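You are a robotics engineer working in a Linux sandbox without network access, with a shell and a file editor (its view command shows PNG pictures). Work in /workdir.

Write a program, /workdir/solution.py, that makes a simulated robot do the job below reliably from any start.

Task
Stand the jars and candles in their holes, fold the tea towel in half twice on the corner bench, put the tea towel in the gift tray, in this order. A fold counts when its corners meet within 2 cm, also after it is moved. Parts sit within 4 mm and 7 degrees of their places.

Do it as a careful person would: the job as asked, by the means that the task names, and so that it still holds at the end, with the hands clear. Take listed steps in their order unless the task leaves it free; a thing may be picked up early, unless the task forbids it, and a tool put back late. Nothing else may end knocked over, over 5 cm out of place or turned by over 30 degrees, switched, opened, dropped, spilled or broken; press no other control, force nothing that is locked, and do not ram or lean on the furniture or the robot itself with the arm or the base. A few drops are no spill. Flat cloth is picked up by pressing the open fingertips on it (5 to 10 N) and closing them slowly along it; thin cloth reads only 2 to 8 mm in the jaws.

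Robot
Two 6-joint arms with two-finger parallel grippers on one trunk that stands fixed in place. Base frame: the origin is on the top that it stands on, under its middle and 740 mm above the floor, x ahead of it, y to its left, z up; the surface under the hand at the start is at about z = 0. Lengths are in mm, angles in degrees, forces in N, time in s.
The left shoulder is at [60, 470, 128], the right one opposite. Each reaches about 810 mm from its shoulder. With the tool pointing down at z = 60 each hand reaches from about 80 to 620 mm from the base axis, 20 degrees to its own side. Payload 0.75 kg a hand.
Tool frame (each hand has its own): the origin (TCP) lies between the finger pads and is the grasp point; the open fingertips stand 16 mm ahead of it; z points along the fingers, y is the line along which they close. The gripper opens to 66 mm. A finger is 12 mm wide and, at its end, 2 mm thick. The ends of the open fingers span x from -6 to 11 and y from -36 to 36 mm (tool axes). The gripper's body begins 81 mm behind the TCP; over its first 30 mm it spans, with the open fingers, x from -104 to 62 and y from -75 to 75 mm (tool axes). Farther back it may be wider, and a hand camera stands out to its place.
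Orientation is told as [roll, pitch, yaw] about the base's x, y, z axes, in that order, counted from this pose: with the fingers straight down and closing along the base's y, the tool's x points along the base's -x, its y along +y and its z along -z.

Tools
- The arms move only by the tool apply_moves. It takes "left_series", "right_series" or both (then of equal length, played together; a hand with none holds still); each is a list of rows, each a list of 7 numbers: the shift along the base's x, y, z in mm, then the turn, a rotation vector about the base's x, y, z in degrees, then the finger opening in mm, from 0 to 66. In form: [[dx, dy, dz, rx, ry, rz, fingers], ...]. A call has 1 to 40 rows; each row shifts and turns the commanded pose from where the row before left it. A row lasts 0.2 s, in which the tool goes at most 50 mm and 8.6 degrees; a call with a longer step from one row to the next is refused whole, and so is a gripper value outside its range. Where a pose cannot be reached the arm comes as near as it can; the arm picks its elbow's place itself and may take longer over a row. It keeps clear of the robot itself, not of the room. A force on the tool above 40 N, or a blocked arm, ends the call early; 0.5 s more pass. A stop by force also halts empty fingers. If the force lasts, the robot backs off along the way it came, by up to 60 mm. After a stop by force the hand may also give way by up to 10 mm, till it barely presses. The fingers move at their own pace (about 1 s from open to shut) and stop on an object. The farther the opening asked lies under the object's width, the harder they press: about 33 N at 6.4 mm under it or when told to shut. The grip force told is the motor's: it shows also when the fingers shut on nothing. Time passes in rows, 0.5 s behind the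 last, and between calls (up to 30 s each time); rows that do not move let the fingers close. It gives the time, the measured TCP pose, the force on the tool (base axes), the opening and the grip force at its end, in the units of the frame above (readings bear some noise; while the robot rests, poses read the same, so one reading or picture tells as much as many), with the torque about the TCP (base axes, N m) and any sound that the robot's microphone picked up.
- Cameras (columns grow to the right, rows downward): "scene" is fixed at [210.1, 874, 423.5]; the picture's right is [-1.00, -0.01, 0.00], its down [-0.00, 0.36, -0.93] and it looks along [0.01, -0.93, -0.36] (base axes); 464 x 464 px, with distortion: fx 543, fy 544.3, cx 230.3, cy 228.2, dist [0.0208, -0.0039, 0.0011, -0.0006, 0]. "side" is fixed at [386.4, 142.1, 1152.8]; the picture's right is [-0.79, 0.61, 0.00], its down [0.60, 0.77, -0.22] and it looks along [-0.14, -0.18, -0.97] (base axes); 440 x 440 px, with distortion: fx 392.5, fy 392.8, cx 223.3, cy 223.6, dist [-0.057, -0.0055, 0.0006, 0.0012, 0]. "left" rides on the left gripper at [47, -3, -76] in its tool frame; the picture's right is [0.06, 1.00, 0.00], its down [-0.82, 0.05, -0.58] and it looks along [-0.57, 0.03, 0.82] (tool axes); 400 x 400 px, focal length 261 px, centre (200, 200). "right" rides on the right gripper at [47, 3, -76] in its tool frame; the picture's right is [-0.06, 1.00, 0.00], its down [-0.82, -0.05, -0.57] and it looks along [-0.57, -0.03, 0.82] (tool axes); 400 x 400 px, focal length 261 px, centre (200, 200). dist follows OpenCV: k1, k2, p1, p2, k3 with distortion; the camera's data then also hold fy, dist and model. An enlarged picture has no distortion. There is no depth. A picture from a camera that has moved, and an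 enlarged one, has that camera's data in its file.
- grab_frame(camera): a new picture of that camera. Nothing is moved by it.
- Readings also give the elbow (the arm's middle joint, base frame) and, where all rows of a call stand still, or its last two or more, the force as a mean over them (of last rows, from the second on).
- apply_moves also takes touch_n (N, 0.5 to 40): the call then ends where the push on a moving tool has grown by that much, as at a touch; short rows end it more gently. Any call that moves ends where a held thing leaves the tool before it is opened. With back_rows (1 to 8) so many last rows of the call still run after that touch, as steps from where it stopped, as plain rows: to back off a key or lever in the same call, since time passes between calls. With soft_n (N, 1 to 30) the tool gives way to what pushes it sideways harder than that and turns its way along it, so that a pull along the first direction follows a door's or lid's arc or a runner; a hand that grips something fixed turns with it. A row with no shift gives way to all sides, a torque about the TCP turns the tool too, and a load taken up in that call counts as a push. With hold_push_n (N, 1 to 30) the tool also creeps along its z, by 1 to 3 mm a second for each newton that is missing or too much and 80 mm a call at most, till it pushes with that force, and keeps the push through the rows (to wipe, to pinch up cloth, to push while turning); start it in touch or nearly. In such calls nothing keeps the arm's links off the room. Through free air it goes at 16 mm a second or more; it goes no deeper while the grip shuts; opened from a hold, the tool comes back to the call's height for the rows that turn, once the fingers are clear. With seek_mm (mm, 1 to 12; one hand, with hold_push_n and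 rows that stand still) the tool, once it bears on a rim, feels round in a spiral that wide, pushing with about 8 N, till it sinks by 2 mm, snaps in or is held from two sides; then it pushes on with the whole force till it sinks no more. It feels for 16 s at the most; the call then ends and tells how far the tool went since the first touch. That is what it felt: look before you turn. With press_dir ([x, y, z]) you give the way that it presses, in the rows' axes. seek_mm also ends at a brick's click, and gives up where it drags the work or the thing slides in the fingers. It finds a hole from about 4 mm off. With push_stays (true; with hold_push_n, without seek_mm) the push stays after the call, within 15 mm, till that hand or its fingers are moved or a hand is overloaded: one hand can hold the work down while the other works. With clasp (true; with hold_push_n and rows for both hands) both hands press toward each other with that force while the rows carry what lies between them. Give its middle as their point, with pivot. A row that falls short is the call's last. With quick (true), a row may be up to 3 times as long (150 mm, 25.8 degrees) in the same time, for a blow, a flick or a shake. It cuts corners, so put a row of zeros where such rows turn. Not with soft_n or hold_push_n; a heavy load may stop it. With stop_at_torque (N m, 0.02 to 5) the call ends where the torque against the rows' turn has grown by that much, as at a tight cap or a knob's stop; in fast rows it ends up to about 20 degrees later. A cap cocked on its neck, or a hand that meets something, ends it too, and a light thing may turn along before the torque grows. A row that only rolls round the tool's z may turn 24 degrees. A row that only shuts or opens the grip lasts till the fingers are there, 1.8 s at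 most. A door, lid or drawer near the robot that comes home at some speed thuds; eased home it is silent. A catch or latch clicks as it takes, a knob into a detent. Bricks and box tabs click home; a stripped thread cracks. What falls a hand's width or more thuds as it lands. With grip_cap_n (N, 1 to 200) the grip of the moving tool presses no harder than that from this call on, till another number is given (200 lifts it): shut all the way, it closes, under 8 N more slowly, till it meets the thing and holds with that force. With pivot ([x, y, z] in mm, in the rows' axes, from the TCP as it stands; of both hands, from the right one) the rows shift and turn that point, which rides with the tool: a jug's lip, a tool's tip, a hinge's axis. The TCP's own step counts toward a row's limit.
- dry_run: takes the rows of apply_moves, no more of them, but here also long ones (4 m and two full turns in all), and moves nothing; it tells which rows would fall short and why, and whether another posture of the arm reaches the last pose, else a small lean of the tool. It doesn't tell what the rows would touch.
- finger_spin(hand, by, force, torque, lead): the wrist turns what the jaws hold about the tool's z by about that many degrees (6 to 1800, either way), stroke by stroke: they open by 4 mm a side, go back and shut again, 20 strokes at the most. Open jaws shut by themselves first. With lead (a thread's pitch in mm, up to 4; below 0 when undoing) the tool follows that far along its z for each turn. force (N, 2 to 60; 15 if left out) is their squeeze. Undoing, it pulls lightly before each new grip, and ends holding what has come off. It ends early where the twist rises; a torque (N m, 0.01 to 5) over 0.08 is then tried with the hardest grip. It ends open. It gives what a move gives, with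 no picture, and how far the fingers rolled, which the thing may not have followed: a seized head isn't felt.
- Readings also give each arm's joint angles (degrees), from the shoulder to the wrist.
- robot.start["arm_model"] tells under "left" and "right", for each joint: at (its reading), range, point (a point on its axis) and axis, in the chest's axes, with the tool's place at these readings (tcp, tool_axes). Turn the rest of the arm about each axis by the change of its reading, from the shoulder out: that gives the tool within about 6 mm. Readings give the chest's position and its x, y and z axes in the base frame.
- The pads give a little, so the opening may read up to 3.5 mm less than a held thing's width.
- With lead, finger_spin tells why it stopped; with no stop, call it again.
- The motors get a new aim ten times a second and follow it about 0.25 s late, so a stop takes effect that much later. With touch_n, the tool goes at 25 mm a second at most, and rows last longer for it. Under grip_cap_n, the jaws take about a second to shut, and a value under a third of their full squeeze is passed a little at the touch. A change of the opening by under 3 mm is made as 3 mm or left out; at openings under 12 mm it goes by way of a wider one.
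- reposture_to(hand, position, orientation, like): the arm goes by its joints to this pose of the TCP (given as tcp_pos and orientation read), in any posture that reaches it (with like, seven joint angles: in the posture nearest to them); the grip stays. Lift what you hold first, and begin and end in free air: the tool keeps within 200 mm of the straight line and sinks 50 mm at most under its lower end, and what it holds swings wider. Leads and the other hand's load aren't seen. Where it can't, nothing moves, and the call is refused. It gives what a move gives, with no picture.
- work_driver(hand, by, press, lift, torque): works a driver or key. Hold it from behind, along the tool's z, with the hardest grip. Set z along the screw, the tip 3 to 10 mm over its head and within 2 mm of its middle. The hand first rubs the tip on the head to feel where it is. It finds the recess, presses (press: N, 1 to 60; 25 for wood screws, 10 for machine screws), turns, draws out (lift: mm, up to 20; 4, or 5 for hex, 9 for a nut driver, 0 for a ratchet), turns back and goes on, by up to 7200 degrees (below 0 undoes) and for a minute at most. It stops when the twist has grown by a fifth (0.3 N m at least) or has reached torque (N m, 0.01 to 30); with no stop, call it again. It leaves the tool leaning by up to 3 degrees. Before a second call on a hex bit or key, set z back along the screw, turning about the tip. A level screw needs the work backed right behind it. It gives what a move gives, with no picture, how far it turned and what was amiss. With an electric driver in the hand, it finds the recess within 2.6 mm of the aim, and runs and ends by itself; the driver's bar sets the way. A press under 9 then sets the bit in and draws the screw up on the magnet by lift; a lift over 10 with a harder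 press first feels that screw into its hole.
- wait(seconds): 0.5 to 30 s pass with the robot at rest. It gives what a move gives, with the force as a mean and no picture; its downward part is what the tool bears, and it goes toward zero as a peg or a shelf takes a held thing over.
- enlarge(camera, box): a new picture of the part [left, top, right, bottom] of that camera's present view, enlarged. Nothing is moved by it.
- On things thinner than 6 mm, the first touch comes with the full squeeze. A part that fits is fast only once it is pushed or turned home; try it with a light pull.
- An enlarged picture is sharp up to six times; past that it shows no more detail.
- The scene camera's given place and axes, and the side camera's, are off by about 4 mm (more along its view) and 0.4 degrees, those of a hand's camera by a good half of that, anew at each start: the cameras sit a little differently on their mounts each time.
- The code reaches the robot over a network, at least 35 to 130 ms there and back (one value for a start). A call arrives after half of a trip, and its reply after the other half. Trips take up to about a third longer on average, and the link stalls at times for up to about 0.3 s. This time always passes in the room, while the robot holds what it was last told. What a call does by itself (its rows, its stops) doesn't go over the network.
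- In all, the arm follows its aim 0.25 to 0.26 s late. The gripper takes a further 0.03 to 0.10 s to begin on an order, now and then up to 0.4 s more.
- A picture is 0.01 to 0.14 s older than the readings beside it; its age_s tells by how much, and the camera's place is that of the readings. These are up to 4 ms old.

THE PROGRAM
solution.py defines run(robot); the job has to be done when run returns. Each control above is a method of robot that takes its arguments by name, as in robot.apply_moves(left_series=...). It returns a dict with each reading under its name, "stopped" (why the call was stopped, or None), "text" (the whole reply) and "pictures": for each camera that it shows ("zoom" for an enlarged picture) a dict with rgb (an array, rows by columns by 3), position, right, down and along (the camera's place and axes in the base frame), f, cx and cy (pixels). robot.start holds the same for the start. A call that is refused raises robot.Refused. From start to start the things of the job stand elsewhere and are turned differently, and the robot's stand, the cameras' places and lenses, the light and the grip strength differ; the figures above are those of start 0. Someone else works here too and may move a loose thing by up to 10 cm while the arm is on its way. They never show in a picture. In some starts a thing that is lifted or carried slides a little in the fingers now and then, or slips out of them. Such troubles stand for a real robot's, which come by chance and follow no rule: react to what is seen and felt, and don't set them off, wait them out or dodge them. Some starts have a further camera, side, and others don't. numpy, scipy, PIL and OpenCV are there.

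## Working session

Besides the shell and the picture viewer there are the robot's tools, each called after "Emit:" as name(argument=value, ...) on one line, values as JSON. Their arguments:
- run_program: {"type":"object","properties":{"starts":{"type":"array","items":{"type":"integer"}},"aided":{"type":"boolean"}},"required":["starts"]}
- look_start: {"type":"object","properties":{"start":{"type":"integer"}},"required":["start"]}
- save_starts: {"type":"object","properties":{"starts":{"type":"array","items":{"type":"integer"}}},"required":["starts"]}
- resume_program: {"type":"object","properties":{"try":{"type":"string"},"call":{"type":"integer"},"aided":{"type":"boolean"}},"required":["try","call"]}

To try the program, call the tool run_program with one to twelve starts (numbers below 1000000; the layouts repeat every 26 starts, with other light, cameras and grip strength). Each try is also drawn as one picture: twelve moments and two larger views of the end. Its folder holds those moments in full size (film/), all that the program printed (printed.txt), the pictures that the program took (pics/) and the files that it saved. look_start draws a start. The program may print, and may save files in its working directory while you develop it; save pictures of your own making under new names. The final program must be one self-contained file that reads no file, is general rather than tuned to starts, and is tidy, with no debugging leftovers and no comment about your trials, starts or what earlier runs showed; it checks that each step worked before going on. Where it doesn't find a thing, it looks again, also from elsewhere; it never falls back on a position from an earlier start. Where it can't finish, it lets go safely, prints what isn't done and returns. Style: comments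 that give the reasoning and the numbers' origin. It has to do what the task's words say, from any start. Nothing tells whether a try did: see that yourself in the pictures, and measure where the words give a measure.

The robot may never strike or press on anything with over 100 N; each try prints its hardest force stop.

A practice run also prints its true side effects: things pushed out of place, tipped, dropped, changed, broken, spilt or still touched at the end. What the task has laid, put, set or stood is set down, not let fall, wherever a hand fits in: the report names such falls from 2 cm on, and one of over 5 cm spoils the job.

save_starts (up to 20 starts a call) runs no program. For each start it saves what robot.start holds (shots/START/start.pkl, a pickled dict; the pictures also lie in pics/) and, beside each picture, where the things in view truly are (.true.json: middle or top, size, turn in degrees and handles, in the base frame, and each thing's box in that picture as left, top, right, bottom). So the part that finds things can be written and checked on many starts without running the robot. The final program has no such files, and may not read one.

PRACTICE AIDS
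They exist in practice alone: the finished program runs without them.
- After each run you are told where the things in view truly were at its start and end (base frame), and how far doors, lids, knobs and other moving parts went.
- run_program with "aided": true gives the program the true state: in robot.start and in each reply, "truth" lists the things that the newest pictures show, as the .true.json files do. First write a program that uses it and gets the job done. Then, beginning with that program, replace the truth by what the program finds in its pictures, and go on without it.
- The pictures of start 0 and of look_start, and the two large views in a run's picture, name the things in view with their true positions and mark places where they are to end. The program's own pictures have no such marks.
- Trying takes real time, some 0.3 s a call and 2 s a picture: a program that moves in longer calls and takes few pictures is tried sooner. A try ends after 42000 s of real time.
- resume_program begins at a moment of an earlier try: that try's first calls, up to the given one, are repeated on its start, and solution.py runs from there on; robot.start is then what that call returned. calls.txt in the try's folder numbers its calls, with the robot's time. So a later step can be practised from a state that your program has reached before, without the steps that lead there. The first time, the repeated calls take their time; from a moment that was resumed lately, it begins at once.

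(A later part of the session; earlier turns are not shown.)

```bash
cd /workdir; cat src/88_stow.py src/90_run.py src/72_stack_sight.py
```

```text
# ---------------------------------------------------------------- putting the towel in the tray

class Scoop:
    """The hands' poses for taking the folded towel by the middle of the end that has the creases.

    `edge` is that middle and `angle` points from there along the towel. The right hand keeps its
    lean from first to last, so that the towel hangs square from it."""

    DEPTH, LEAN = 22, 20
    # Along and above `edge`. The hem is drawn in over the bay's rim, which bends all layers to trail,
    # so that none tucks under; from then on the towel is kept just taut.
    LAYING = ((265, 270), (265, 200), (225, 178), (185, 165), (150, 153), (112, 130), (80, 94), (48, 48), (25, 19))

    def __init__(self, edge, angle):
        self.edge, self.angle = edge, angle

    def left(self, along, inside, height, roll, lean):
        """The left hand that far inside the second fold, which lies 70 mm beside the middle."""
        place = self.edge + along * toward(self.angle) + (70 - inside) * toward(self.angle + 90) + height * UP
        return {LEFT: tipped(LEFT, place, self.angle, roll, [lean])}

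    def right(self, along, height, roll, opening=0):
        place = self.edge + along * toward(self.angle) + height * UP
        return {RIGHT: tipped(RIGHT, place, self.angle, roll, [self.LEAN], opening)}

    def at_corner(self, bite, opening):
        """One finger `bite` inside the crease; the roll brings the other down beside the stack, onto the bench."""
        return self.left(bite - opening / 2, 11, 3, 9, 15)

    def raised(self, bite, height=42):
        return self.left(bite, 17, height, -15, 35)

    def under(self, along, height=5, opening=66):
        return self.right(along, height, 52, opening)

    def entry(self, along):
        """The right hand near the raised corner, where the gap under the towel is widest."""
        return Scoop(self.edge + 20 * toward(self.angle + 90), self.angle).under(along)

    def lifting(self):
        """Up and over the towel, so that it is hardly dragged."""
        return [self.right(*step) for step in (
            (32, 22, 46), (42, 36, 40), (58, 68, 35), (75, 100, 30), (75, 165, 25), (50, 270, 20))]

    def taking(self):
        return [self.at_corner(26, 44), self.raised(26) | self.entry(-12), self.under(self.DEPTH), *self.lifting()]

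    def layings(self):
        """Ways to lay the towel down, as (cost, poses): best from far out, and with the held end laid flat.

        The last pose draws the fingers off it."""
        for hem, first_roll, last_roll in product((265, 250, 235), (0, 15, 30, 45), (30, 20, 10, 0)):
            rolls = np.interp(range(len(self.LAYING)), (1, 4, 7), (first_roll, first_roll / 2, last_roll))
            # Rolled fingers hold the hem out by 0.6 mm for each degree. It must not come down on the arm's own foot.
            poses = [self.right(min(along, hem - 0.6 * roll), height, roll)[RIGHT]
                     for (along, height), roll in zip(self.LAYING, rolls)]
            poses.append(self.right(25 - 1.1 * last_roll, 85, last_roll)[RIGHT])
            line = self.edge + hem * toward(self.angle) + np.linspace(-70, 70, 9)[:, None] * toward(self.angle + 90)
            gap = box_distance((line - SHOULDER[RIGHT])[:, :2], vec(102, 102)).min()
            yield 0.4 * (265 - hem) + 0.2 * first_roll + 0.4 * (30 - last_roll) + 3 * max(35 - gap, 0), poses


class Packer(Folder):
    """Carries the folded towel into the tray's bay."""

    def laying(self):
        """The right hand's best poses for laying the towel in the bay, either way round.

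        The open corners tend to land 4 mm far out, and must not come to lie on the rim."""
        tray = self.eyes.tray
        ways = [way for angle in (tray.pose[2], tray.pose[2] + 180)
                for way in Scoop(tray.to_base(BAY_MIDDLE, 0) + turn_z(angle) @ vec(-LENGTH / 4, 4, 0), angle).layings()]
        return [{RIGHT: pose} for pose in self.site.best_ways({RIGHT: ways}, 10)[0][RIGHT]]

    def scoop_lack(self, middle, angle):
        """How far the hands fall short of taking up a folded towel that lies so."""
        return self.site.lack(Scoop(middle - LENGTH / 4 * toward(angle + 90), angle + 90).taking(), 50)

    def turn_quarter(self, quarter):
        """Turns the folded towel so that its creases face the robot, where the hands can take it; gives it, or None."""
        poses = [(vec(x, y, 0), angle)
                 for x in range(300, 441, 10) for y in range(-60, 121, 10) for angle in range(-100, -39, 5)]
        costs = [self.site.crowding(middle, angle, QUARTER_SIZE + 10)
                 + 0.03 * abs(angle + 90) + 0.01 * norm(middle - quarter.middle) for middle, angle in poses]
        # The cloth lags behind the fingers' turn by some 10 degrees.
        goal = cheapest(poses, costs, lambda pose: max(self.scoop_lack(pose[0], pose[1] + off) for off in (0, 12)))
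        handles = {hand: SIDE[hand] * vec(-35, 70, 0) for hand in HANDS}
        for _ in range(3):
            if not quarter or self.scoop_lack(quarter.middle, quarter.angle) < 3:
                return quarter
            start = quarter.middle, quarter.angle
            quarter = self.measure_quarter(*(goal if self.slide_to(QUARTER_SIZE, start, goal, handles) else start))
        return None

    def take_quarter(self, quarter, bite):
        """Takes all four layers in the right hand; gives the scoop.

        A finger only pushes a flat crease ahead of it. So the left hand first raises the corner
        at which all layers are one, and the finger goes in below."""
        body, angle, opening = self.body, quarter.angle + 90, bite + 18
        by_corner = lambda corner: Scoop(corner - 70 * toward(angle + 90), angle)
        above = lifted(by_corner(quarter.corner).at_corner(bite, opening)[LEFT], 70)
        body.travel({LEFT: above}, opening=66, height=120)
        if (shift := self.view(LEFT).shift_from(quarter.cloth, quarter.corner)) is None:
            raise Slip
        corner, scoop = by_corner(quarter.corner + shift), Scoop(quarter.crease + shift, angle)
        self.sweep(corner.at_corner(bite, opening), opening, toward(angle))
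        self.carry([corner.raised(bite)], speed=80)
        body.travel(scoop.under(-25, 50), opening=66, height=100)
        self.come_down(scoop.entry(-12))
        self.carry([scoop.entry(scoop.DEPTH), scoop.under(scoop.DEPTH)], speed=60)
        self.carry([scoop.under(scoop.DEPTH, 8) | corner.raised(bite, 30)], speed=60, rest=0)
        for opening in (53, 40, 30, 20, 12, 0):
            self.carry([scoop.under(scoop.DEPTH, 8, opening)], opening=opening, rest=0)
        body.fingers([RIGHT], [0, 0])
        # Four layers read 3 mm or more, the upper two alone 2.5 mm or less.
        if body.arm[RIGHT].opening < 2.75:
            self.carry([scoop.under(scoop.DEPTH, 8, 30)], opening=30)
            self.carry([scoop.under(-20, 8, 30), scoop.under(-30, 70, 30)], speed=60)
            self.carry([corner.left(16, 11, 10, 3, 15)], speed=60)
            raise Slip
        body.fingers([LEFT], [24])
        self.carry([corner.left(24, -10, 90, -15, 35)], speed=100)
        body.park([LEFT])
        return scoop

    def lay_in_bay(self, scoop, steps):
        self.carry(scoop.lifting(), speed=100)
        if self.body.travel(steps[0], speed=140, rest=4):
            raise Slip
        self.carry(steps[1:-1], speed=90)
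        self.body.fingers([RIGHT], [24])
        self.carry(steps[-1:], speed=60)

    def neat_in_bay(self):
        """Looks at the towel in the bay and squares it up; says whether it lies there folded."""
        tray = self.eyes.tray
        middle = tray.to_base(BAY_MIDDLE, 0)
        quarter = self.square_up(middle, tray.pose[2] - 90, RIGHT, 12.0)
        return bool(quarter) and not quarter.spoilt and norm(quarter.middle - middle) < 40

    def stow(self, quarter):
        """Puts the towel in the bay, as long as it lies neatly folded on the bench; says whether that worked."""
        # A deeper bite gathers an arch even where the corner does not curl up, but draws the upper crease in.
        for bite in (26, 29, 32, 26, 38):
            quarter = quarter and quarter.neat and self.turn_quarter(quarter)
            if not (quarter and quarter.neat):
                break
            locate_tray(self.body, self.eyes)
            steps = self.laying()
            try:
                self.lay_in_bay(self.take_quarter(quarter, bite), steps)
                return self.neat_in_bay()
            except Slip:
                self.set_down()
                quarter = self.measure_quarter(quarter.middle, quarter.angle)
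        return False

    def fold_and_stow(self):
        """Folds the towel and puts it in the bay; whatever spoils a fold, it is spread out anew."""
        for attempt in range(6):
            try:
                if self.stow(self.fold_again(self.fold_once(strict=attempt < 3))):
                    return
            except Slip:
                self.set_down()
        raise Trouble("the tea towel cannot be folded neatly")


# ---------------------------------------------------------------- the job

class Job:
    """The job's steps."""

    def __init__(self, robot):
        self.body = Body(robot)
        self.eyes = Eyes(self.body)
        self.towel = Packer(self.body, self.eyes)
        self.goods = Goods(self.body, self.eyes, self.towel.site)
        self.tray_home = None

    def make_room(self):
        """Finds tray, board and parts; draws the tray aside, for room to fold in, and the towel off the tray."""
        body, eyes, towel, site = self.body, self.eyes, self.towel, self.towel.site
        survey_arms(body, eyes)
        picture = self.goods.view(*BOARD_VIEWS[0])
        site.notice(picture)
        site.loose_parts = standing_parts(picture)
        towel.choose_lane()
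        self.tray_home = eyes.tray.pose.copy()
        # Turning the towel after its first fold takes a gap of some 420 mm between board and tray.
        draw_tray_aside(body, eyes, min(-200, site.board_edge - 420))
        cloth = towel.clear_tray()
        self.goods.choose_handover(lambda points: np.minimum(towel.room(points), cloth.distance(points)))

    def put_tray_back(self):
        if self.tray_home is not None:
            pull_tray(self.body, self.eyes, lambda tray: norm((tray.pose - self.tray_home)[:2]))

    def tidy_up(self):
        """Draws the tray back to where it stood, and sees that all is still in it."""
        self.put_tray_back()
        self.goods.stand_all()
        if not self.towel.neat_in_bay():
            raise Trouble("the tea towel no longer lies folded in the tray")
        self.body.park()

    def let_go_safely(self):
        """Lowers whatever the hands hold till it bears on something, and takes them out of the way."""
        body = self.body
        for hand, arm in body.arm.items():
            if arm.asked_opening == 0 and arm.opening > 12:
                body.move(hand, on_bench(arm.place), touch_n=8)
        self.towel.set_down()
        self.put_tray_back()
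        body.park()


def run(robot):
    job = Job(robot)
    steps = [("make room on the bench", job.make_room),
             ("stand the jars and candles in their holes", job.goods.stand_all),
             ("fold the tea towel twice and put it in the tray", job.towel.fold_and_stow),
             ("put the tray back and check it", job.tidy_up)]
    try:
        while steps:
            steps[0][1]()
            steps.pop(0)
    except (Trouble, Slip, robot.Refused) as trouble:
        print(f"Stopped: {trouble}. Not done: {'; '.join(name for name, _ in steps)}.")
        try:
            job.let_go_safely()
        except (Trouble, robot.Refused) as further:
            print(f"The hands could not be taken out of the way: {further}.")


# ---------------------------------------------------------------- measuring the folded towel

class Half:
    """The towel folded once: its top layer, counted from the open end, and the outline of both layers.

    A layer that ends short may be hidden, but it makes the outline larger than that of a neat half."""

    def __init__(self, top, cloth):
        def beyond(starts, way):
            return float(np.median([cloth.reach(start, way) for start in starts]))

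        def stripe(side):
            rays = top.at(np.arange(20, 60, 5)[:, None], side * np.arange(100, 134, 0.5))
            return [ray[(cloth.at(cloth.red, ray) > 0.5).argmax()] for ray in rays]

        self.top, self.middle, self.angle = top, top.at(LENGTH / 4, 0), top.angle + 90
        # For each side (the sign of v): the outline's u at the open end and at the crease, and its v at the corner.
        vs = {side: side * np.arange(90, 121, 5) for side in (1, -1)}
        end = {side: 30 - beyond(top.at(30, vs[side]), -top.u) for side in vs}
        self.crease = {side: 160 + beyond(top.at(160, vs[side]), top.u) for side in vs}
        edge = {side: side * (100 + beyond(top.at(np.arange(15, 50, 5), side * 100), side * top.v)) for side in vs}
        self.drift = (edge[1] + edge[-1]) / 2
        # By how much the layers miss each other at the worse corner; the crease's bulge adds 3 mm to the length.
        # An outline that is too short tells only of a ripple or a curl.
        too_long = max(self.crease[side] - end[side] for side in vs) - LENGTH / 2 - 3
        self.miss = np.hypot(edge[1] - edge[-1] - WIDTH, 2 * max(too_long, 0))
        self.neat = len(top.own) >= 8 and self.miss < 22
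        # A lower layer that stands out shows as a wider hem. On the far side, the second fold adds to that.
        self.offset = beyond(stripe(1), top.v) - beyond(stripe(-1), -top.v)
        # A curled corner of the crease hides its stripe, and cannot be swept up.
        stripes = top.at(np.arange(160, 190, 2)[:, None], vec(1, -1) * (WIDTH / 2 - STRIPE_INSET))
        self.true = self.miss < 14 and -10 < self.offset < 5.5 and cloth.at(grow(cloth.red, 3), stripes).mean() > 0.94

    def at(self, along, across):
        """The place so far from the crease and from the near side, midway between the layers."""
        share = along / (LENGTH / 2 - 30)
        return self.top.at(self.crease[-1] + share * (31 - self.crease[-1]), across - WIDTH / 2 + share * self.drift)


class Quarter:
    """The towel folded twice, as the rectangle round its outline; its open end lies to the left of `angle`."""

    def __init__(self, cloth, near_angle):
        middle, size, angle = cv2.minAreaRect(cloth.rim[:, :2].astype(np.float32))
        quarters = round((near_angle - angle) / 90)
        self.cloth, self.middle, self.angle = cloth, vec(middle, 0), angle + 90 * quarters
        self.width, self.length = size[::-1] if quarters % 2 else size
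        self.fill = cloth.mask.sum() / (self.width * self.length)
        inward, left = toward(self.angle + 90), toward(self.angle + 180)
        # The middle of the end that has the creases, and the corner where they meet the second fold.
        self.crease = self.middle - cloth.reach(self.middle, -inward) * inward
        side = self.crease + 15 * inward + cloth.reach(self.crease + 15 * inward, left) * left
        self.corner = side + (25 - cloth.reach(side + 25 * inward - 12 * left, -inward)) * inward
        # Layers that miss each other by 2 cm make the outline 1 cm larger than that of a neat towel.
        misfit = max(abs(self.width - 142), abs(self.length - 202))
        self.edge, self.out, self.uncovered = self.top_edge()
        self.neat = misfit < 14 and self.fill > 0.85
        self.spoilt = misfit > 25 or self.fill < 0.8 or self.uncovered > 20

    def top_edge(self):
        """The top layer's edge 35 mm from its corner, the way out from there, and how far lower layers stand out."""
        lines = [line for line in self.cloth.stripe_lines() if len(line) > 12]
        if not lines:
            return self.middle, toward(self.angle), 0.0
        out = toward(self.angle) * np.sign((max(lines, key=len).mean(0) - self.middle) @ toward(self.angle))
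        # Of two stripes, the top layer's lies nearer to the middle line.
        inner = self.middle + 62 * np.cross(UP, out)
        line = min(lines, key=lambda line: np.linalg.norm(line - inner, axis=1).min())
        along, nearest = unit(line[-1] - line[0]), line[np.linalg.norm(line - inner, axis=1).argmin()]
        spot = nearest + ((inner - nearest) @ along) * along
        hem = np.median([self.cloth.reach(spot + aside * along, out) for aside in (-6, 0, 6)])
        return spot + STRIPE_INSET * out, out, hem - STRIPE_INSET
```

```bash
cd /workdir; cat src/85_fold.py
```

```text
# ---------------------------------------------------------------- folding

# Half the size of the towel after one fold and after two: across the stripes, and along them.
HALF_SIZE, QUARTER_SIZE = vec(WIDTH / 2, LENGTH / 4), vec(WIDTH / 4, LENGTH / 4)


class Flap:
    """The hands' poses for the second fold, which turns the near side of the half over to the far one.

    `place` tells where the cloth lies that is so far along from the crease and across from the near
    edge; `angle` points across; `shifts` tell how far beside that each hand sees it. The fingers are
    rolled toward the cloth that hangs from them."""

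    # How far along, and how deep, each hand holds the edge.
    GRIPS = {LEFT: (165, 28), RIGHT: (9, 20)}

    def __init__(self, place, angle, shifts=None):
        self.angle = angle
        self.place = lambda hand, along, across: place(along, across) + (shifts[hand] if shifts else 0)

    def right(self, along, across, height, roll, lean=25):
        return tipped(RIGHT, self.place(RIGHT, along, across) + height * UP, self.angle, roll, [lean])

    def under(self, along, across, height=4, opening=66, roll=55):
        """The left hand with one finger under the edge."""
        return tipped(LEFT, self.place(LEFT, along, across) + height * UP, self.angle, roll, [25], opening)

    def swung(self, angle, height=None, beyond=0, opening=0, last_roll=-32):
        """Both hands with the edge swung over by that angle. The cloth's bend takes 10 mm off the way."""
        poses = {}
        # The left hand stands up early on the way, or its wrist would pass through the straight posture.
        for hand, first_roll, leans in ((LEFT, 45, (25, 14, 18, 30)), (RIGHT, 10, (25, 28, 32, 35))):
            along, depth = self.GRIPS[hand]
            start, end = self.place(hand, along, depth), self.place(hand, along, WIDTH - depth)
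            out, up, _ = toward(angle)
            place = start + (1 - out) / 2 * (end - start) + (beyond - 10 * angle / 180) * toward(self.angle)
            poses[hand] = tipped(hand, place + (height or 10 + 0.4 * up * norm(end - start)) * UP, self.angle,
                                 np.interp(angle, (0, 90, 180), (first_roll, 0, last_roll)),
                                 np.interp(angle, (0, 30, 75, 180), leans) + np.arange(0, 19, 2), opening)
        return poses

    def raised_edge(self):
        """The right hand holding the edge up, and the left one about to reach under it."""
        return {RIGHT: self.right(17, 24, 33, -15, 30), LEFT: self.under(50, -10)}

    def wiping(self):
        """The open fingers' way off the edge, on which the upper ones smooth it down."""
        return [self.swung(180, height, beyond, 20, roll) for height, beyond, roll in (
            (12, 22, -32), (10, 30, -1), (10, 52, -1), (70, 55, -1))]

    def key_steps(self):
        return [{RIGHT: self.right(9, 2, 2, 5, 15)}, self.raised_edge(), {LEFT: self.under(165, 28, opening=50)},
                *map(self.swung, (15, 30, 45, 90)), self.swung(180, 11), *self.wiping()]


class Folder(Spreader):
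    """Folds the flat towel twice."""

    def stretch(self, spots, by):
        """Presses the two hands on these spots and moves them apart by that much, as measured."""
        out = {hand: unit(spots[hand] - spots[OTHER[hand]]) for hand in HANDS}
        if not self.press_on({hand: [spots[hand], spots[hand] + by / 2 * out[hand]] for hand in HANDS}, 5):
            return
        goals = {hand: self.tip(hand) @ out[hand] + by / 2 for hand in HANDS}
        for _ in range(4):
            left = {hand: max(goals[hand] - self.tip(hand) @ out[hand], 0) for hand in HANDS}
            if sum(left.values()) < 1:
                break
            self.body.shift({hand: left[hand] * out[hand] for hand in HANDS}, rows=3, hold_push_n=5)
        self.lift_off(HANDS)

    def unshear(self, layers):
        """Takes out the shear by which the towel's ends would miss each other; gives its layers, or None.

        The weave keeps a shear even as it hangs. A pull along the shorter diagonal undoes it
        between the fingers; the first 4 mm of the pull spring back. The aim lies 8 mm to the side that
        makes up for the longer way which the outer layer has to go round the second fold."""
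        shear = lambda: np.radians(np.mean([layer.shear for layer in layers.values()]))
        first, far = shear(), max(min(layer.own[:, 0].max() for layer in layers.values()) - 15, 212)
        for _ in range(3):
            miss = first * LENGTH + (shear() - first) * (far - 20) + 8
            if abs(miss) < 6:
                break
            us = {LEFT: 20, RIGHT: far} if miss > 0 else {LEFT: far, RIGHT: 20}
            self.stretch({hand: layers[hand].at(us[hand], 115 * SIDE[hand]) for hand in HANDS}, 4 + 0.85 * abs(miss))
            if not (layers := self.flat_layers(self.look())):
                break
        return layers

    def fold_across(self, layers):
        """The first fold: hangs the towel from its middle line and lays it down away from the robot; gives its middle.

        The far half, with the kink left from spreading, comes to lie below."""
        edges = {hand: layers[hand].at(LENGTH / 2 + 1, SIDE[hand] * WIDTH / 2) for hand in HANDS}
        ways = lambda: {hand: self.edge_grips(edges[hand], -SIDE[hand] * layers[hand].v) for hand in HANDS}
        above = {hand: lifted(path[0], 90) for hand, path in self.site.best_ways(ways(), PINCH)[0].items()}
        shifts = self.sight(above, layers, edges)
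        edges = {hand: edges[hand] + shifts[hand] for hand in HANDS}
        if not (poses := self.take_up(ways(), again=0)):
            raise Slip
        ridge, across = (edges[LEFT] + edges[RIGHT]) / 2, unit(edges[LEFT] - edges[RIGHT])
        spans = {hand: (0, (place + axes @ TIP - ridge) @ across + SIDE[hand]) for hand, (place, axes) in poses.items()}
        ahead = toward(self.lane_angle)
        start = (ridge - self.lane_middle) @ ahead
        pose = lambda place, roll=0: self.facing_poses(place, self.lane_angle, spans, roll)
        # The hems meet the bench at a height of 182, on a gentle slope, so that even curled corners trail
        # and do not tuck under. The fingers end tipped toward the cloth, so that the ridge is laid flat too.
        laying = lambda middle: [pose(middle + along * ahead + height * UP, roll) for along, height, roll in (
            (-190, 215, 0), (-188, 192, 0), (-140, 177, 0), (-95, 158, 0), (-62, 137, 0), (-30, 108, 0),
            (15, 62, 0), (50, 30, -20), (80, 14, -45), (103, 36, -45))]
        middles = [self.in_lane(along, across) for along in range(-45, 46, 10) for across in range(-24, 25, 6)]
        costs = self.site.crowding(middles, self.lane_angle + 90, HALF_SIZE + [6, 10]) + [
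            0.01 * norm(middle - self.in_lane(-10, 0)) for middle in middles]
        middle = cheapest(middles, costs, lambda middle: self.site.lack(laying(middle)[:1] + laying(middle)[-3:], 24))
        steps = laying(middle)
        self.carry([pose(self.in_lane(start, 0, 150)), pose(self.in_lane(start, 0, 215)), steps[0]], speed=110, rest=4)
        self.carry(steps[1:-1], speed=100)
        self.body.fingers(HANDS, [24])
        self.carry([steps[-1], pose(middle + 103 * ahead + 100 * UP, -10)], speed=100)
        return middle

    def measure_half(self, middle, angle):
        """The half that should lie there, with its open end to the left of `angle`."""
        picture = self.look_over(LEFT, rectangle(middle, angle, HALF_SIZE + 20, 3))
        cloth = Cloth([picture], 4.0)
        top = top_layer(cloth, toward(angle - 90))
        return top and Half(top, cloth)

    def measure_quarter(self, middle, angle, hand=LEFT, height=6.0):
        """The folded towel that should lie there, with its open end to the left of `angle`."""
        picture = self.look_over(hand, rectangle(middle, angle, QUARTER_SIZE + 30, 3))
        cloth = Cloth([picture], height)
        return Quarter(cloth, angle) if cloth.mask.any() else None

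    def slide_to(self, half, start, goal, handles):
        """Presses both hands on the folded towel and draws it from one pose to another."""
        way = self.site.way_for(half, start, goal, handles)
        # The fingers part a little as they go, which keeps the cloth between them taut.
        return self.drag({hand: [middle + turn_z(angle) @ (handle + 5 * i / len(way) * unit(handle)) + 3 * UP
                                 for i, (middle, angle) in enumerate(way)] for hand, handle in handles.items()},
                         vec([wrap(angle - start[1]) for _, angle in way]))

    def flap_lack(self, middle, angle):
        """How far the hands fall short of making the second fold on a half that lies so."""
        def place(along, across):
            return middle + turn_z(angle) @ vec(vec(across, along) - HALF_SIZE, 0)

        return self.site.lack(Flap(place, angle).key_steps(), 40)

    def turn_half(self, half):
        """Turns the half so that a stripe faces the robot, where the hands can fold it; gives it, or None."""
        poses = [(vec(x, y, 0), angle)
                 for x in range(270, 371, 10) for y in range(-20, 221, 10) for angle in range(-30, 31, 5)]
        costs = [self.site.crowding(middle, angle, HALF_SIZE + [0, 15])
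                 + 0.03 * abs(angle - 5) + 0.01 * norm(middle - [315, 60, 0]) for middle, angle in poses]
        goal = cheapest(poses, costs, lambda pose: max(self.flap_lack(pose[0], pose[1] + off) for off in (-6, 6)))
        # At these corners the fingers pull most of the cloth after them, and push little ahead.
        handles = {hand: SIDE[hand] * vec(100, 62, 0) for hand in HANDS}
        for _ in range(3):
            start = half.middle, half.angle
            half = self.measure_half(*(goal if self.slide_to(HALF_SIZE, start, goal, handles) else start))
            if not half or self.flap_lack(half.middle, half.angle) < 4:
                return half
        return None

    def fold_once(self, strict):
        """Spreads the towel and folds it in half; gives the half, or None. If `strict`, it has to leave a margin."""
        layers = self.unshear(self.spread())
        half = layers and self.measure_half(self.fold_across(layers), self.lane_angle + 90)
        return None if half and strict and not half.true else half

    def close_toward(self, hands, openings, way, push):
        """Narrows the jaws step by step, so that the finger on that side stays put; gives why it stopped, or None."""
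        rows = [vec(way * (before - after) / 2, 0, 0, 0, after).tolist()
                for before, after in zip(openings, openings[1:])]
        return self.body.apply({hand: rows for hand in hands}, hold_push_n=push)

    def sweep(self, poses, opening, inward):
        """Grips an edge: one finger stays on the cloth while the other sweeps in along the bench."""
        self.touch_down(poses, opening, 6)
        if self.close_toward(poses, [*range(opening, 11, -4), 0], inward, 6):
            self.body.fingers(poses, [0, 0])
        if self.empty(poses):
            raise Slip

    def fold_over(self, half, roll):
        """The second fold: takes the near edge at both ends and turns it over.

        The right hand sweeps the edge up at the crease, where the layers are one. That opens
        the way for a finger of the left hand, which runs along under both layers to the corner."""
        body, top = self.body, half.top
        layers = dict.fromkeys(HANDS, top)
        shifts = self.sight(Flap(half.at, half.angle).swung(90, 90), layers,
                            {hand: half.at(along, depth) for hand, (along, depth) in Flap.GRIPS.items()})
        flap = Flap(half.at, half.angle, shifts)
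        self.sweep({RIGHT: flap.right(9, 2, 2, roll, 15)}, 40, top.v)
        poses = flap.raised_edge()
        self.carry([{RIGHT: poses[RIGHT]}], speed=80)
        # Wide open, the upper finger comes down well above the raised edge and beyond it.
        body.travel({LEFT: flap.under(100, -20, 50)}, opening=66, height=100)
        self.come_down({LEFT: poses[LEFT]})
        self.carry([{LEFT: flap.under(50, 30)}], speed=60)
        self.carry([{LEFT: flap.under(110, 30), RIGHT: flap.right(9, 20, 20, 10)}], speed=60, rest=0)
        self.carry([{LEFT: flap.under(165, 28)}], speed=60)
        for opening, roll in ((53, 55), (40, 53), (30, 50), (20, 47), (12, 45), (0, 45)):
            self.carry([{LEFT: flap.under(165, 28, 5, opening, roll)}], opening=opening, rest=0)
        body.fingers([LEFT], [0, 0])
        if self.empty(HANDS):
            raise Slip
        self.carry([flap.swung(angle) for angle in range(15, 91, 15)], speed=100, rest=2)
        views = self.views()
        near_side = [flap.place(LEFT, *spot) for spot in product(range(90, 190, 4), range(0, 80, 4))]
        if views[LEFT].at(views[LEFT].ink, np.array(near_side)).mean() > 0.03:
            # The lower layer has stayed behind, so the upper one is laid back on it.
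            self.carry([flap.swung(60), flap.swung(30), flap.swung(0, 8)], speed=100)
            self.carry([flap.swung(0, 8, 0, 24)], opening=24)
            self.carry([flap.swung(0, 8, -40, 24), flap.swung(0, 70, -45, 24)], speed=50)
            raise Slip
        # Lifting the edge drags the far side by up to 25 mm, so the landing is aimed anew.
        far_side = {hand: half.at(along, WIDTH - depth) for hand, (along, depth) in Flap.GRIPS.items()}
        seen = self.shifts_seen(views, layers, far_side, 30)
        flap = Flap(half.at, half.angle, {hand: shifts[hand] if seen[hand] is None else seen[hand] for hand in HANDS})
        self.carry([flap.swung(angle) for angle in range(105, 151, 15)], speed=100, rest=0)
        self.carry([flap.swung(165), flap.swung(180, 11)], speed=60)
        self.carry([flap.swung(180, 11, 0, 20)], opening=20)
        self.carry(flap.wiping(), speed=50)

    def draw_top_over(self, quarter, hand, height, roll):
        """Pins the uncovered lower layers with one fingertip, while the other draws the top layer toward it."""
        # The top layer turns about the middle of its crease, so this part of it moves 15 degrees toward that end.
        way, opening = turn_z(-15) @ quarter.out, int(min(quarter.uncovered + 20, 38))
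        pin = quarter.edge + min(quarter.uncovered - 4, 20) * quarter.out + (height - 3) * UP
        ways = [(abs(lean), [tipped(hand, pin - (opening / 2 + 1) * way, heading(-way), roll, [lean], side=side)])
                for lean in range(-10, 41, 10) for side in (1, -1)]
        place, axes = self.site.best_ways({hand: ways}, 14)[0][hand][0]
        self.body.travel({hand: (place + 70 * UP, axes)}, opening=66, height=140)
        if (shift := self.view(hand, height).shift_from(quarter.cloth, quarter.edge)) is not None:
            self.touch_down({hand: (place + shift, axes)}, opening, 6)
            self.close_toward([hand], [*range(opening, 16, -4), 13], way, 6)
            self.lift_off([hand])

    def square_up(self, middle, angle, hand=LEFT, height=6.0):
        """Draws the top layer of the folded towel there over the others, if it ends short; gives the towel, or None."""
        # Both fingertips bear at a roll of some 4 degrees; the hand's true roll is searched for around that.
        for roll in (4, 3, 5.5, 1.5, 7, None):
            quarter = self.measure_quarter(middle, angle, hand, height)
            if roll is None or not (quarter and 11 < quarter.uncovered < 50):
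                return quarter
            self.draw_top_over(quarter, hand, height, roll)
            middle = quarter.middle

    def fold_again(self, half):
        """Makes the second fold, as long as there is a neat half to make it on; gives the result, or None."""
        # Two layers call for a roll of 5 degrees in the sweep, but the hand's true roll is only known to 3 or 4.
        for roll in (5, 3.5, 7.5, 2, 10):
            if half and half.neat and self.flap_lack(half.middle, half.angle) >= 4:
                half = self.turn_half(half)
            if not (half and half.neat):
                break
            try:
                self.fold_over(half, roll)
                return self.square_up(half.at(LENGTH / 4, 3 * WIDTH / 4), half.angle)
            except Slip:
                self.set_down()
                half = self.measure_half(half.middle, half.angle)
        return None
```

View /workdir/runs/163_start111/film.png

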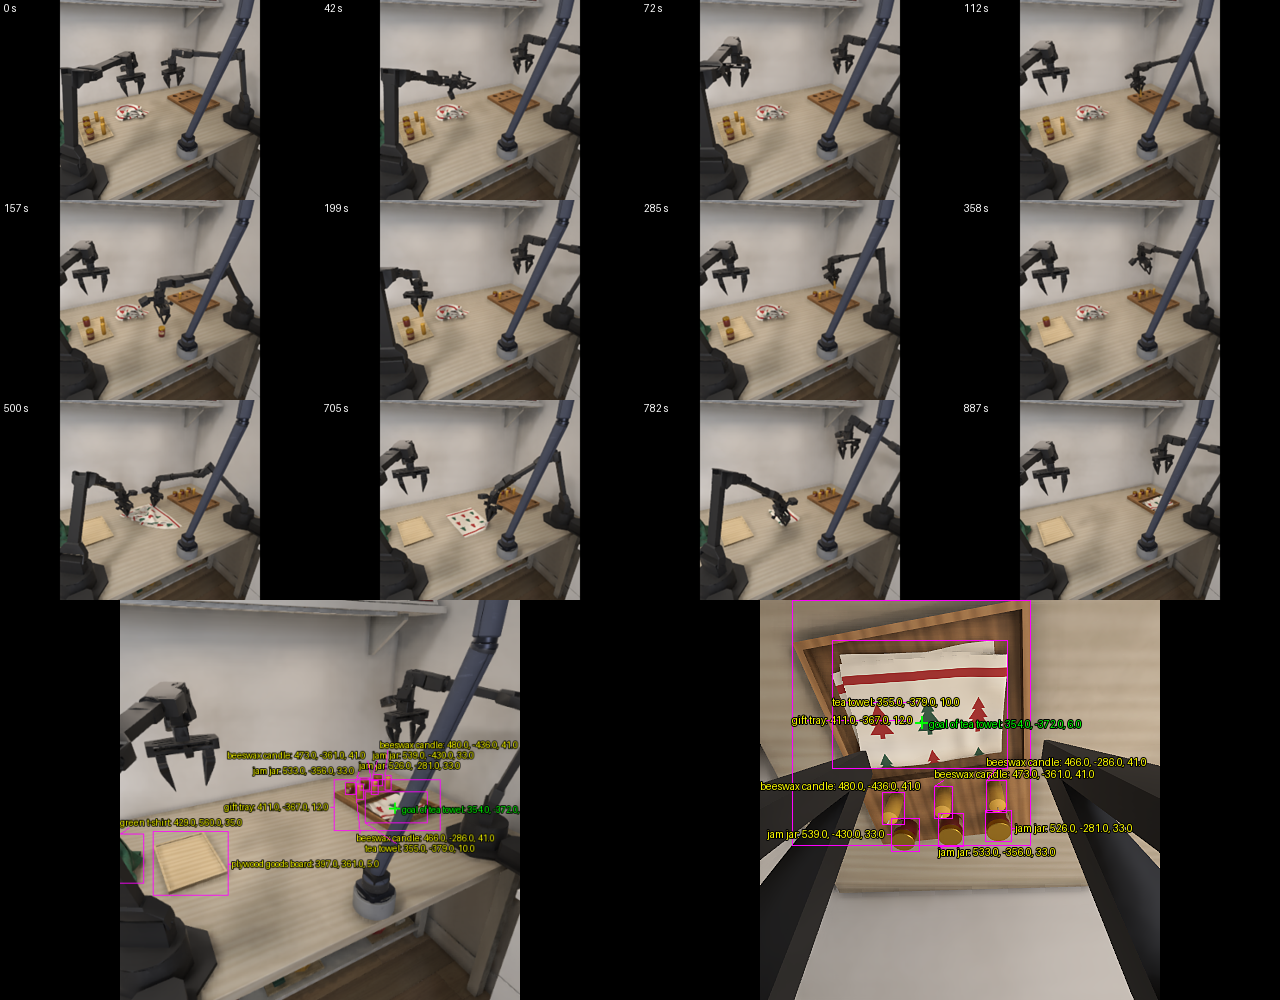

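```bash
cd /workdir; ls runs/163_start111/pics | grep png | tail -32 | tr '\n' ' '; echo; ls runs/163_start119/pics | grep png | tail -32 | tr '\n' ' '; echo; cat dev/pics.py; cat runs/163_start111/pics/$(ls runs/163_start111/pics | grep json | tail -1)
```

```text
368_zoom.png 378_left.png 379_right.png 380_zoom.png 381_zoom.png 383_left.png 384_right.png 397_zoom.png 406_zoom.png 408_left.png 409_right.png 421_zoom.png 423_left.png 424_right.png 435_zoom.png 438_left.png 439_right.png 449_zoom.png 451_left.png 452_right.png 475_left.png 476_right.png 483_zoom.png 491_zoom.png 493_right.png 495_left.png 521_zoom.png 523_right.png 526_left.png 555_zoom.png 557_right.png 559_zoom.png 
357_zoom.png 371_left.png 372_right.png 373_zoom.png 374_zoom.png 383_left.png 384_right.png 385_zoom.png 386_zoom.png 399_left.png 400_right.png 401_zoom.png 402_zoom.png 412_left.png 413_right.png 414_zoom.png 415_zoom.png 417_left.png 418_right.png 431_zoom.png 440_zoom.png 442_left.png 443_right.png 467_left.png 468_right.png 474_zoom.png 483_zoom.png 485_right.png 487_left.png 516_zoom.png 518_right.png 520_zoom.png 
# pics.py RUN cols size [RUN/]start:n-m,k ...: raw pictures of a run
import sys,cv2,numpy as np,glob,os
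run,cols,size=sys.argv[1],int(sys.argv[2]),int(sys.argv[3]); ims=[]
if os.path.exists('/workdir/viz/a.png'): os.remove('/workdir/viz/a.png')
for a in sys.argv[4:]:
    if '/' in a: run,a=a.split('/')
    r=run
    if ':' in a: s,a=a.split(':'); r=f'{run}_start{s}'
    r=glob.glob(f'/workdir/runs/{r}' if 'start' in r else f'/workdir/runs/{r}_*')[0]
    for rng in a.split(','):
      lo,hi=(rng.split('-')+[rng])[:2]
      for n in range(int(lo),int(hi)+1):
        if not os.path.exists(f'{r}/p{n:03d}.png'): continue
        im=cv2.resize(cv2.imread(f'{r}/p{n:03d}.png'),(size,size),interpolation=cv2.INTER_AREA); cv2.putText(im,f"{r.split('start')[-1]}:{n}",(4,14),0,.5,(0,255,255),2); ims.append(im)
ims+=[ims[0]*0]*(-len(ims)%cols); cv2.imwrite('/workdir/viz/a.png',np.vstack([np.hstack(ims[i:i+cols]) for i in range(0,len(ims),cols)]))
{"position": [247.6, -410.1, 396.2], "right": [-0.958, 0.1766, -0.2258], "down": [0.0852, 0.9274, 0.3641], "along": [0.2737, 0.3296, -0.9036], "f": 481.7, "cx": 191.7, "cy": 339.2, "age_s": 0.033}
```

```bash
cd /workdir; cat > dev/cp.py <<'E'
# cp.py RUN cols size start:name,name ...: pictures of a clean run by number
import sys,cv2,numpy as np,glob,os
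run,cols,size=sys.argv[1],int(sys.argv[2]),int(sys.argv[3]); ims=[]
for a in sys.argv[4:]:
    s,a=a.split(':')
    for n in a.split(','):
        f=glob.glob(f'/workdir/runs/{run}_start{s}/pics/{int(n):03d}_*.png')[0]
        im=cv2.resize(cv2.imread(f),(size,size),interpolation=cv2.INTER_AREA); cv2.putText(im,f"{s}:{n}",(4,14),0,.5,(0,255,255),2); ims.append(im)
ims+=[ims[0]*0]*(-len(ims)%cols); cv2.imwrite('/workdir/viz/a.png',np.vstack([np.hstack(ims[i:i+cols]) for i in range(0,len(ims),cols)]))
E
python3 dev/cp.py 163 4 400 111:483,491,555,559 119:474,483,516,520; python3 -c "
import cv2;print(cv2.imread('/workdir/runs/163_start111/pics/555_zoom.png').shape)"
```

```text
(400, 400, 3)
```

View /workdir/viz/a.png

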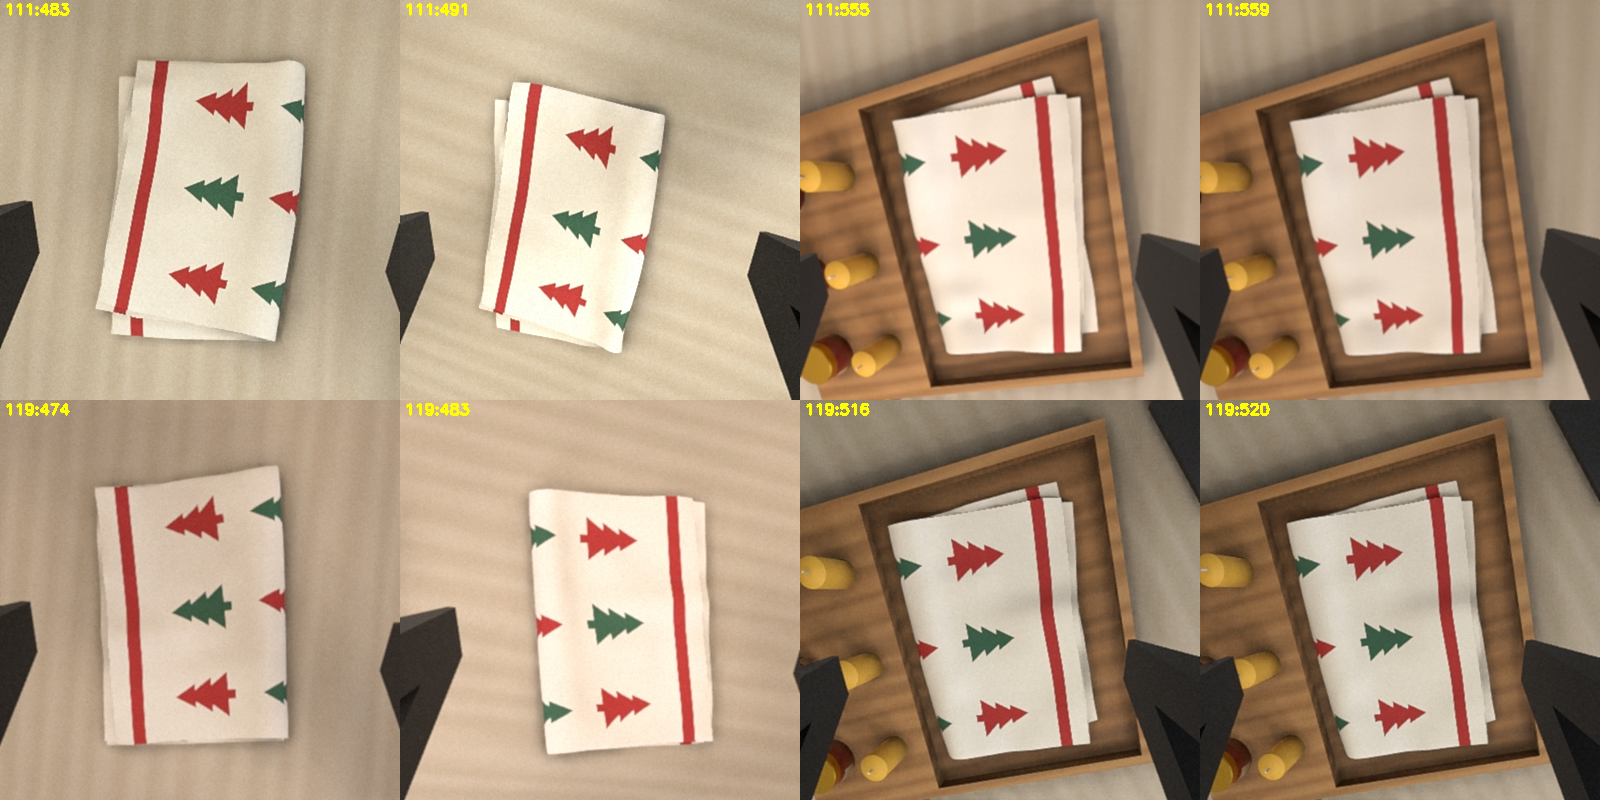

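```bash
cd /workdir; python3 dev/cp.py 163 4 400 111:435,449,475,476,495,526 119:487,485; sed -n '425,471p' runs/163_start119/calls.txt | tr '\n' ';'; ls runs/163_start119/film
```

```text
425 728.4 s apply_moves;426 728.5 s enlarge;427 737.4 s apply_moves;428 738.6 s apply_moves;429 740.0 s apply_moves;430 740.9 s apply_moves;431 747.7 s apply_moves;432 749.1 s apply_moves;433 753.6 s apply_moves;434 753.7 s enlarge;435 755.3 s apply_moves;436 755.3 s grab_frame;437 760.2 s apply_moves;438 760.2 s grab_frame;439 762.0 s apply_moves;440 763.1 s apply_moves;441 764.5 s apply_moves;442 765.7 s apply_moves;443 768.1 s apply_moves;444 769.6 s apply_moves;445 773.8 s apply_moves;446 774.8 s apply_moves;447 776.0 s apply_moves;448 777.7 s apply_moves;449 778.6 s apply_moves;450 779.9 s apply_moves;451 781.1 s apply_moves;452 781.9 s apply_moves;453 783.2 s apply_moves;454 784.5 s apply_moves;455 785.7 s apply_moves;456 786.7 s apply_moves;457 787.7 s apply_moves;458 789.2 s apply_moves;459 792.6 s apply_moves;460 796.4 s apply_moves;461 802.2 s apply_moves;462 807.2 s apply_moves;463 808.3 s apply_moves;464 810.5 s apply_moves;465 813.7 s apply_moves;466 813.8 s enlarge;467 815.9 s apply_moves;468 816.0 s grab_frame;469 818.0 s apply_moves;470 818.0 s enlarge;471 820.6 s apply_moves;00_0s.png
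01_42s.png
02_72s.png
03_110s.png
04_141s.png
05_200s.png
06_253s.png
07_354s.png
08_438s.png
09_625s.png
10_737s.png
11_821s.png
```

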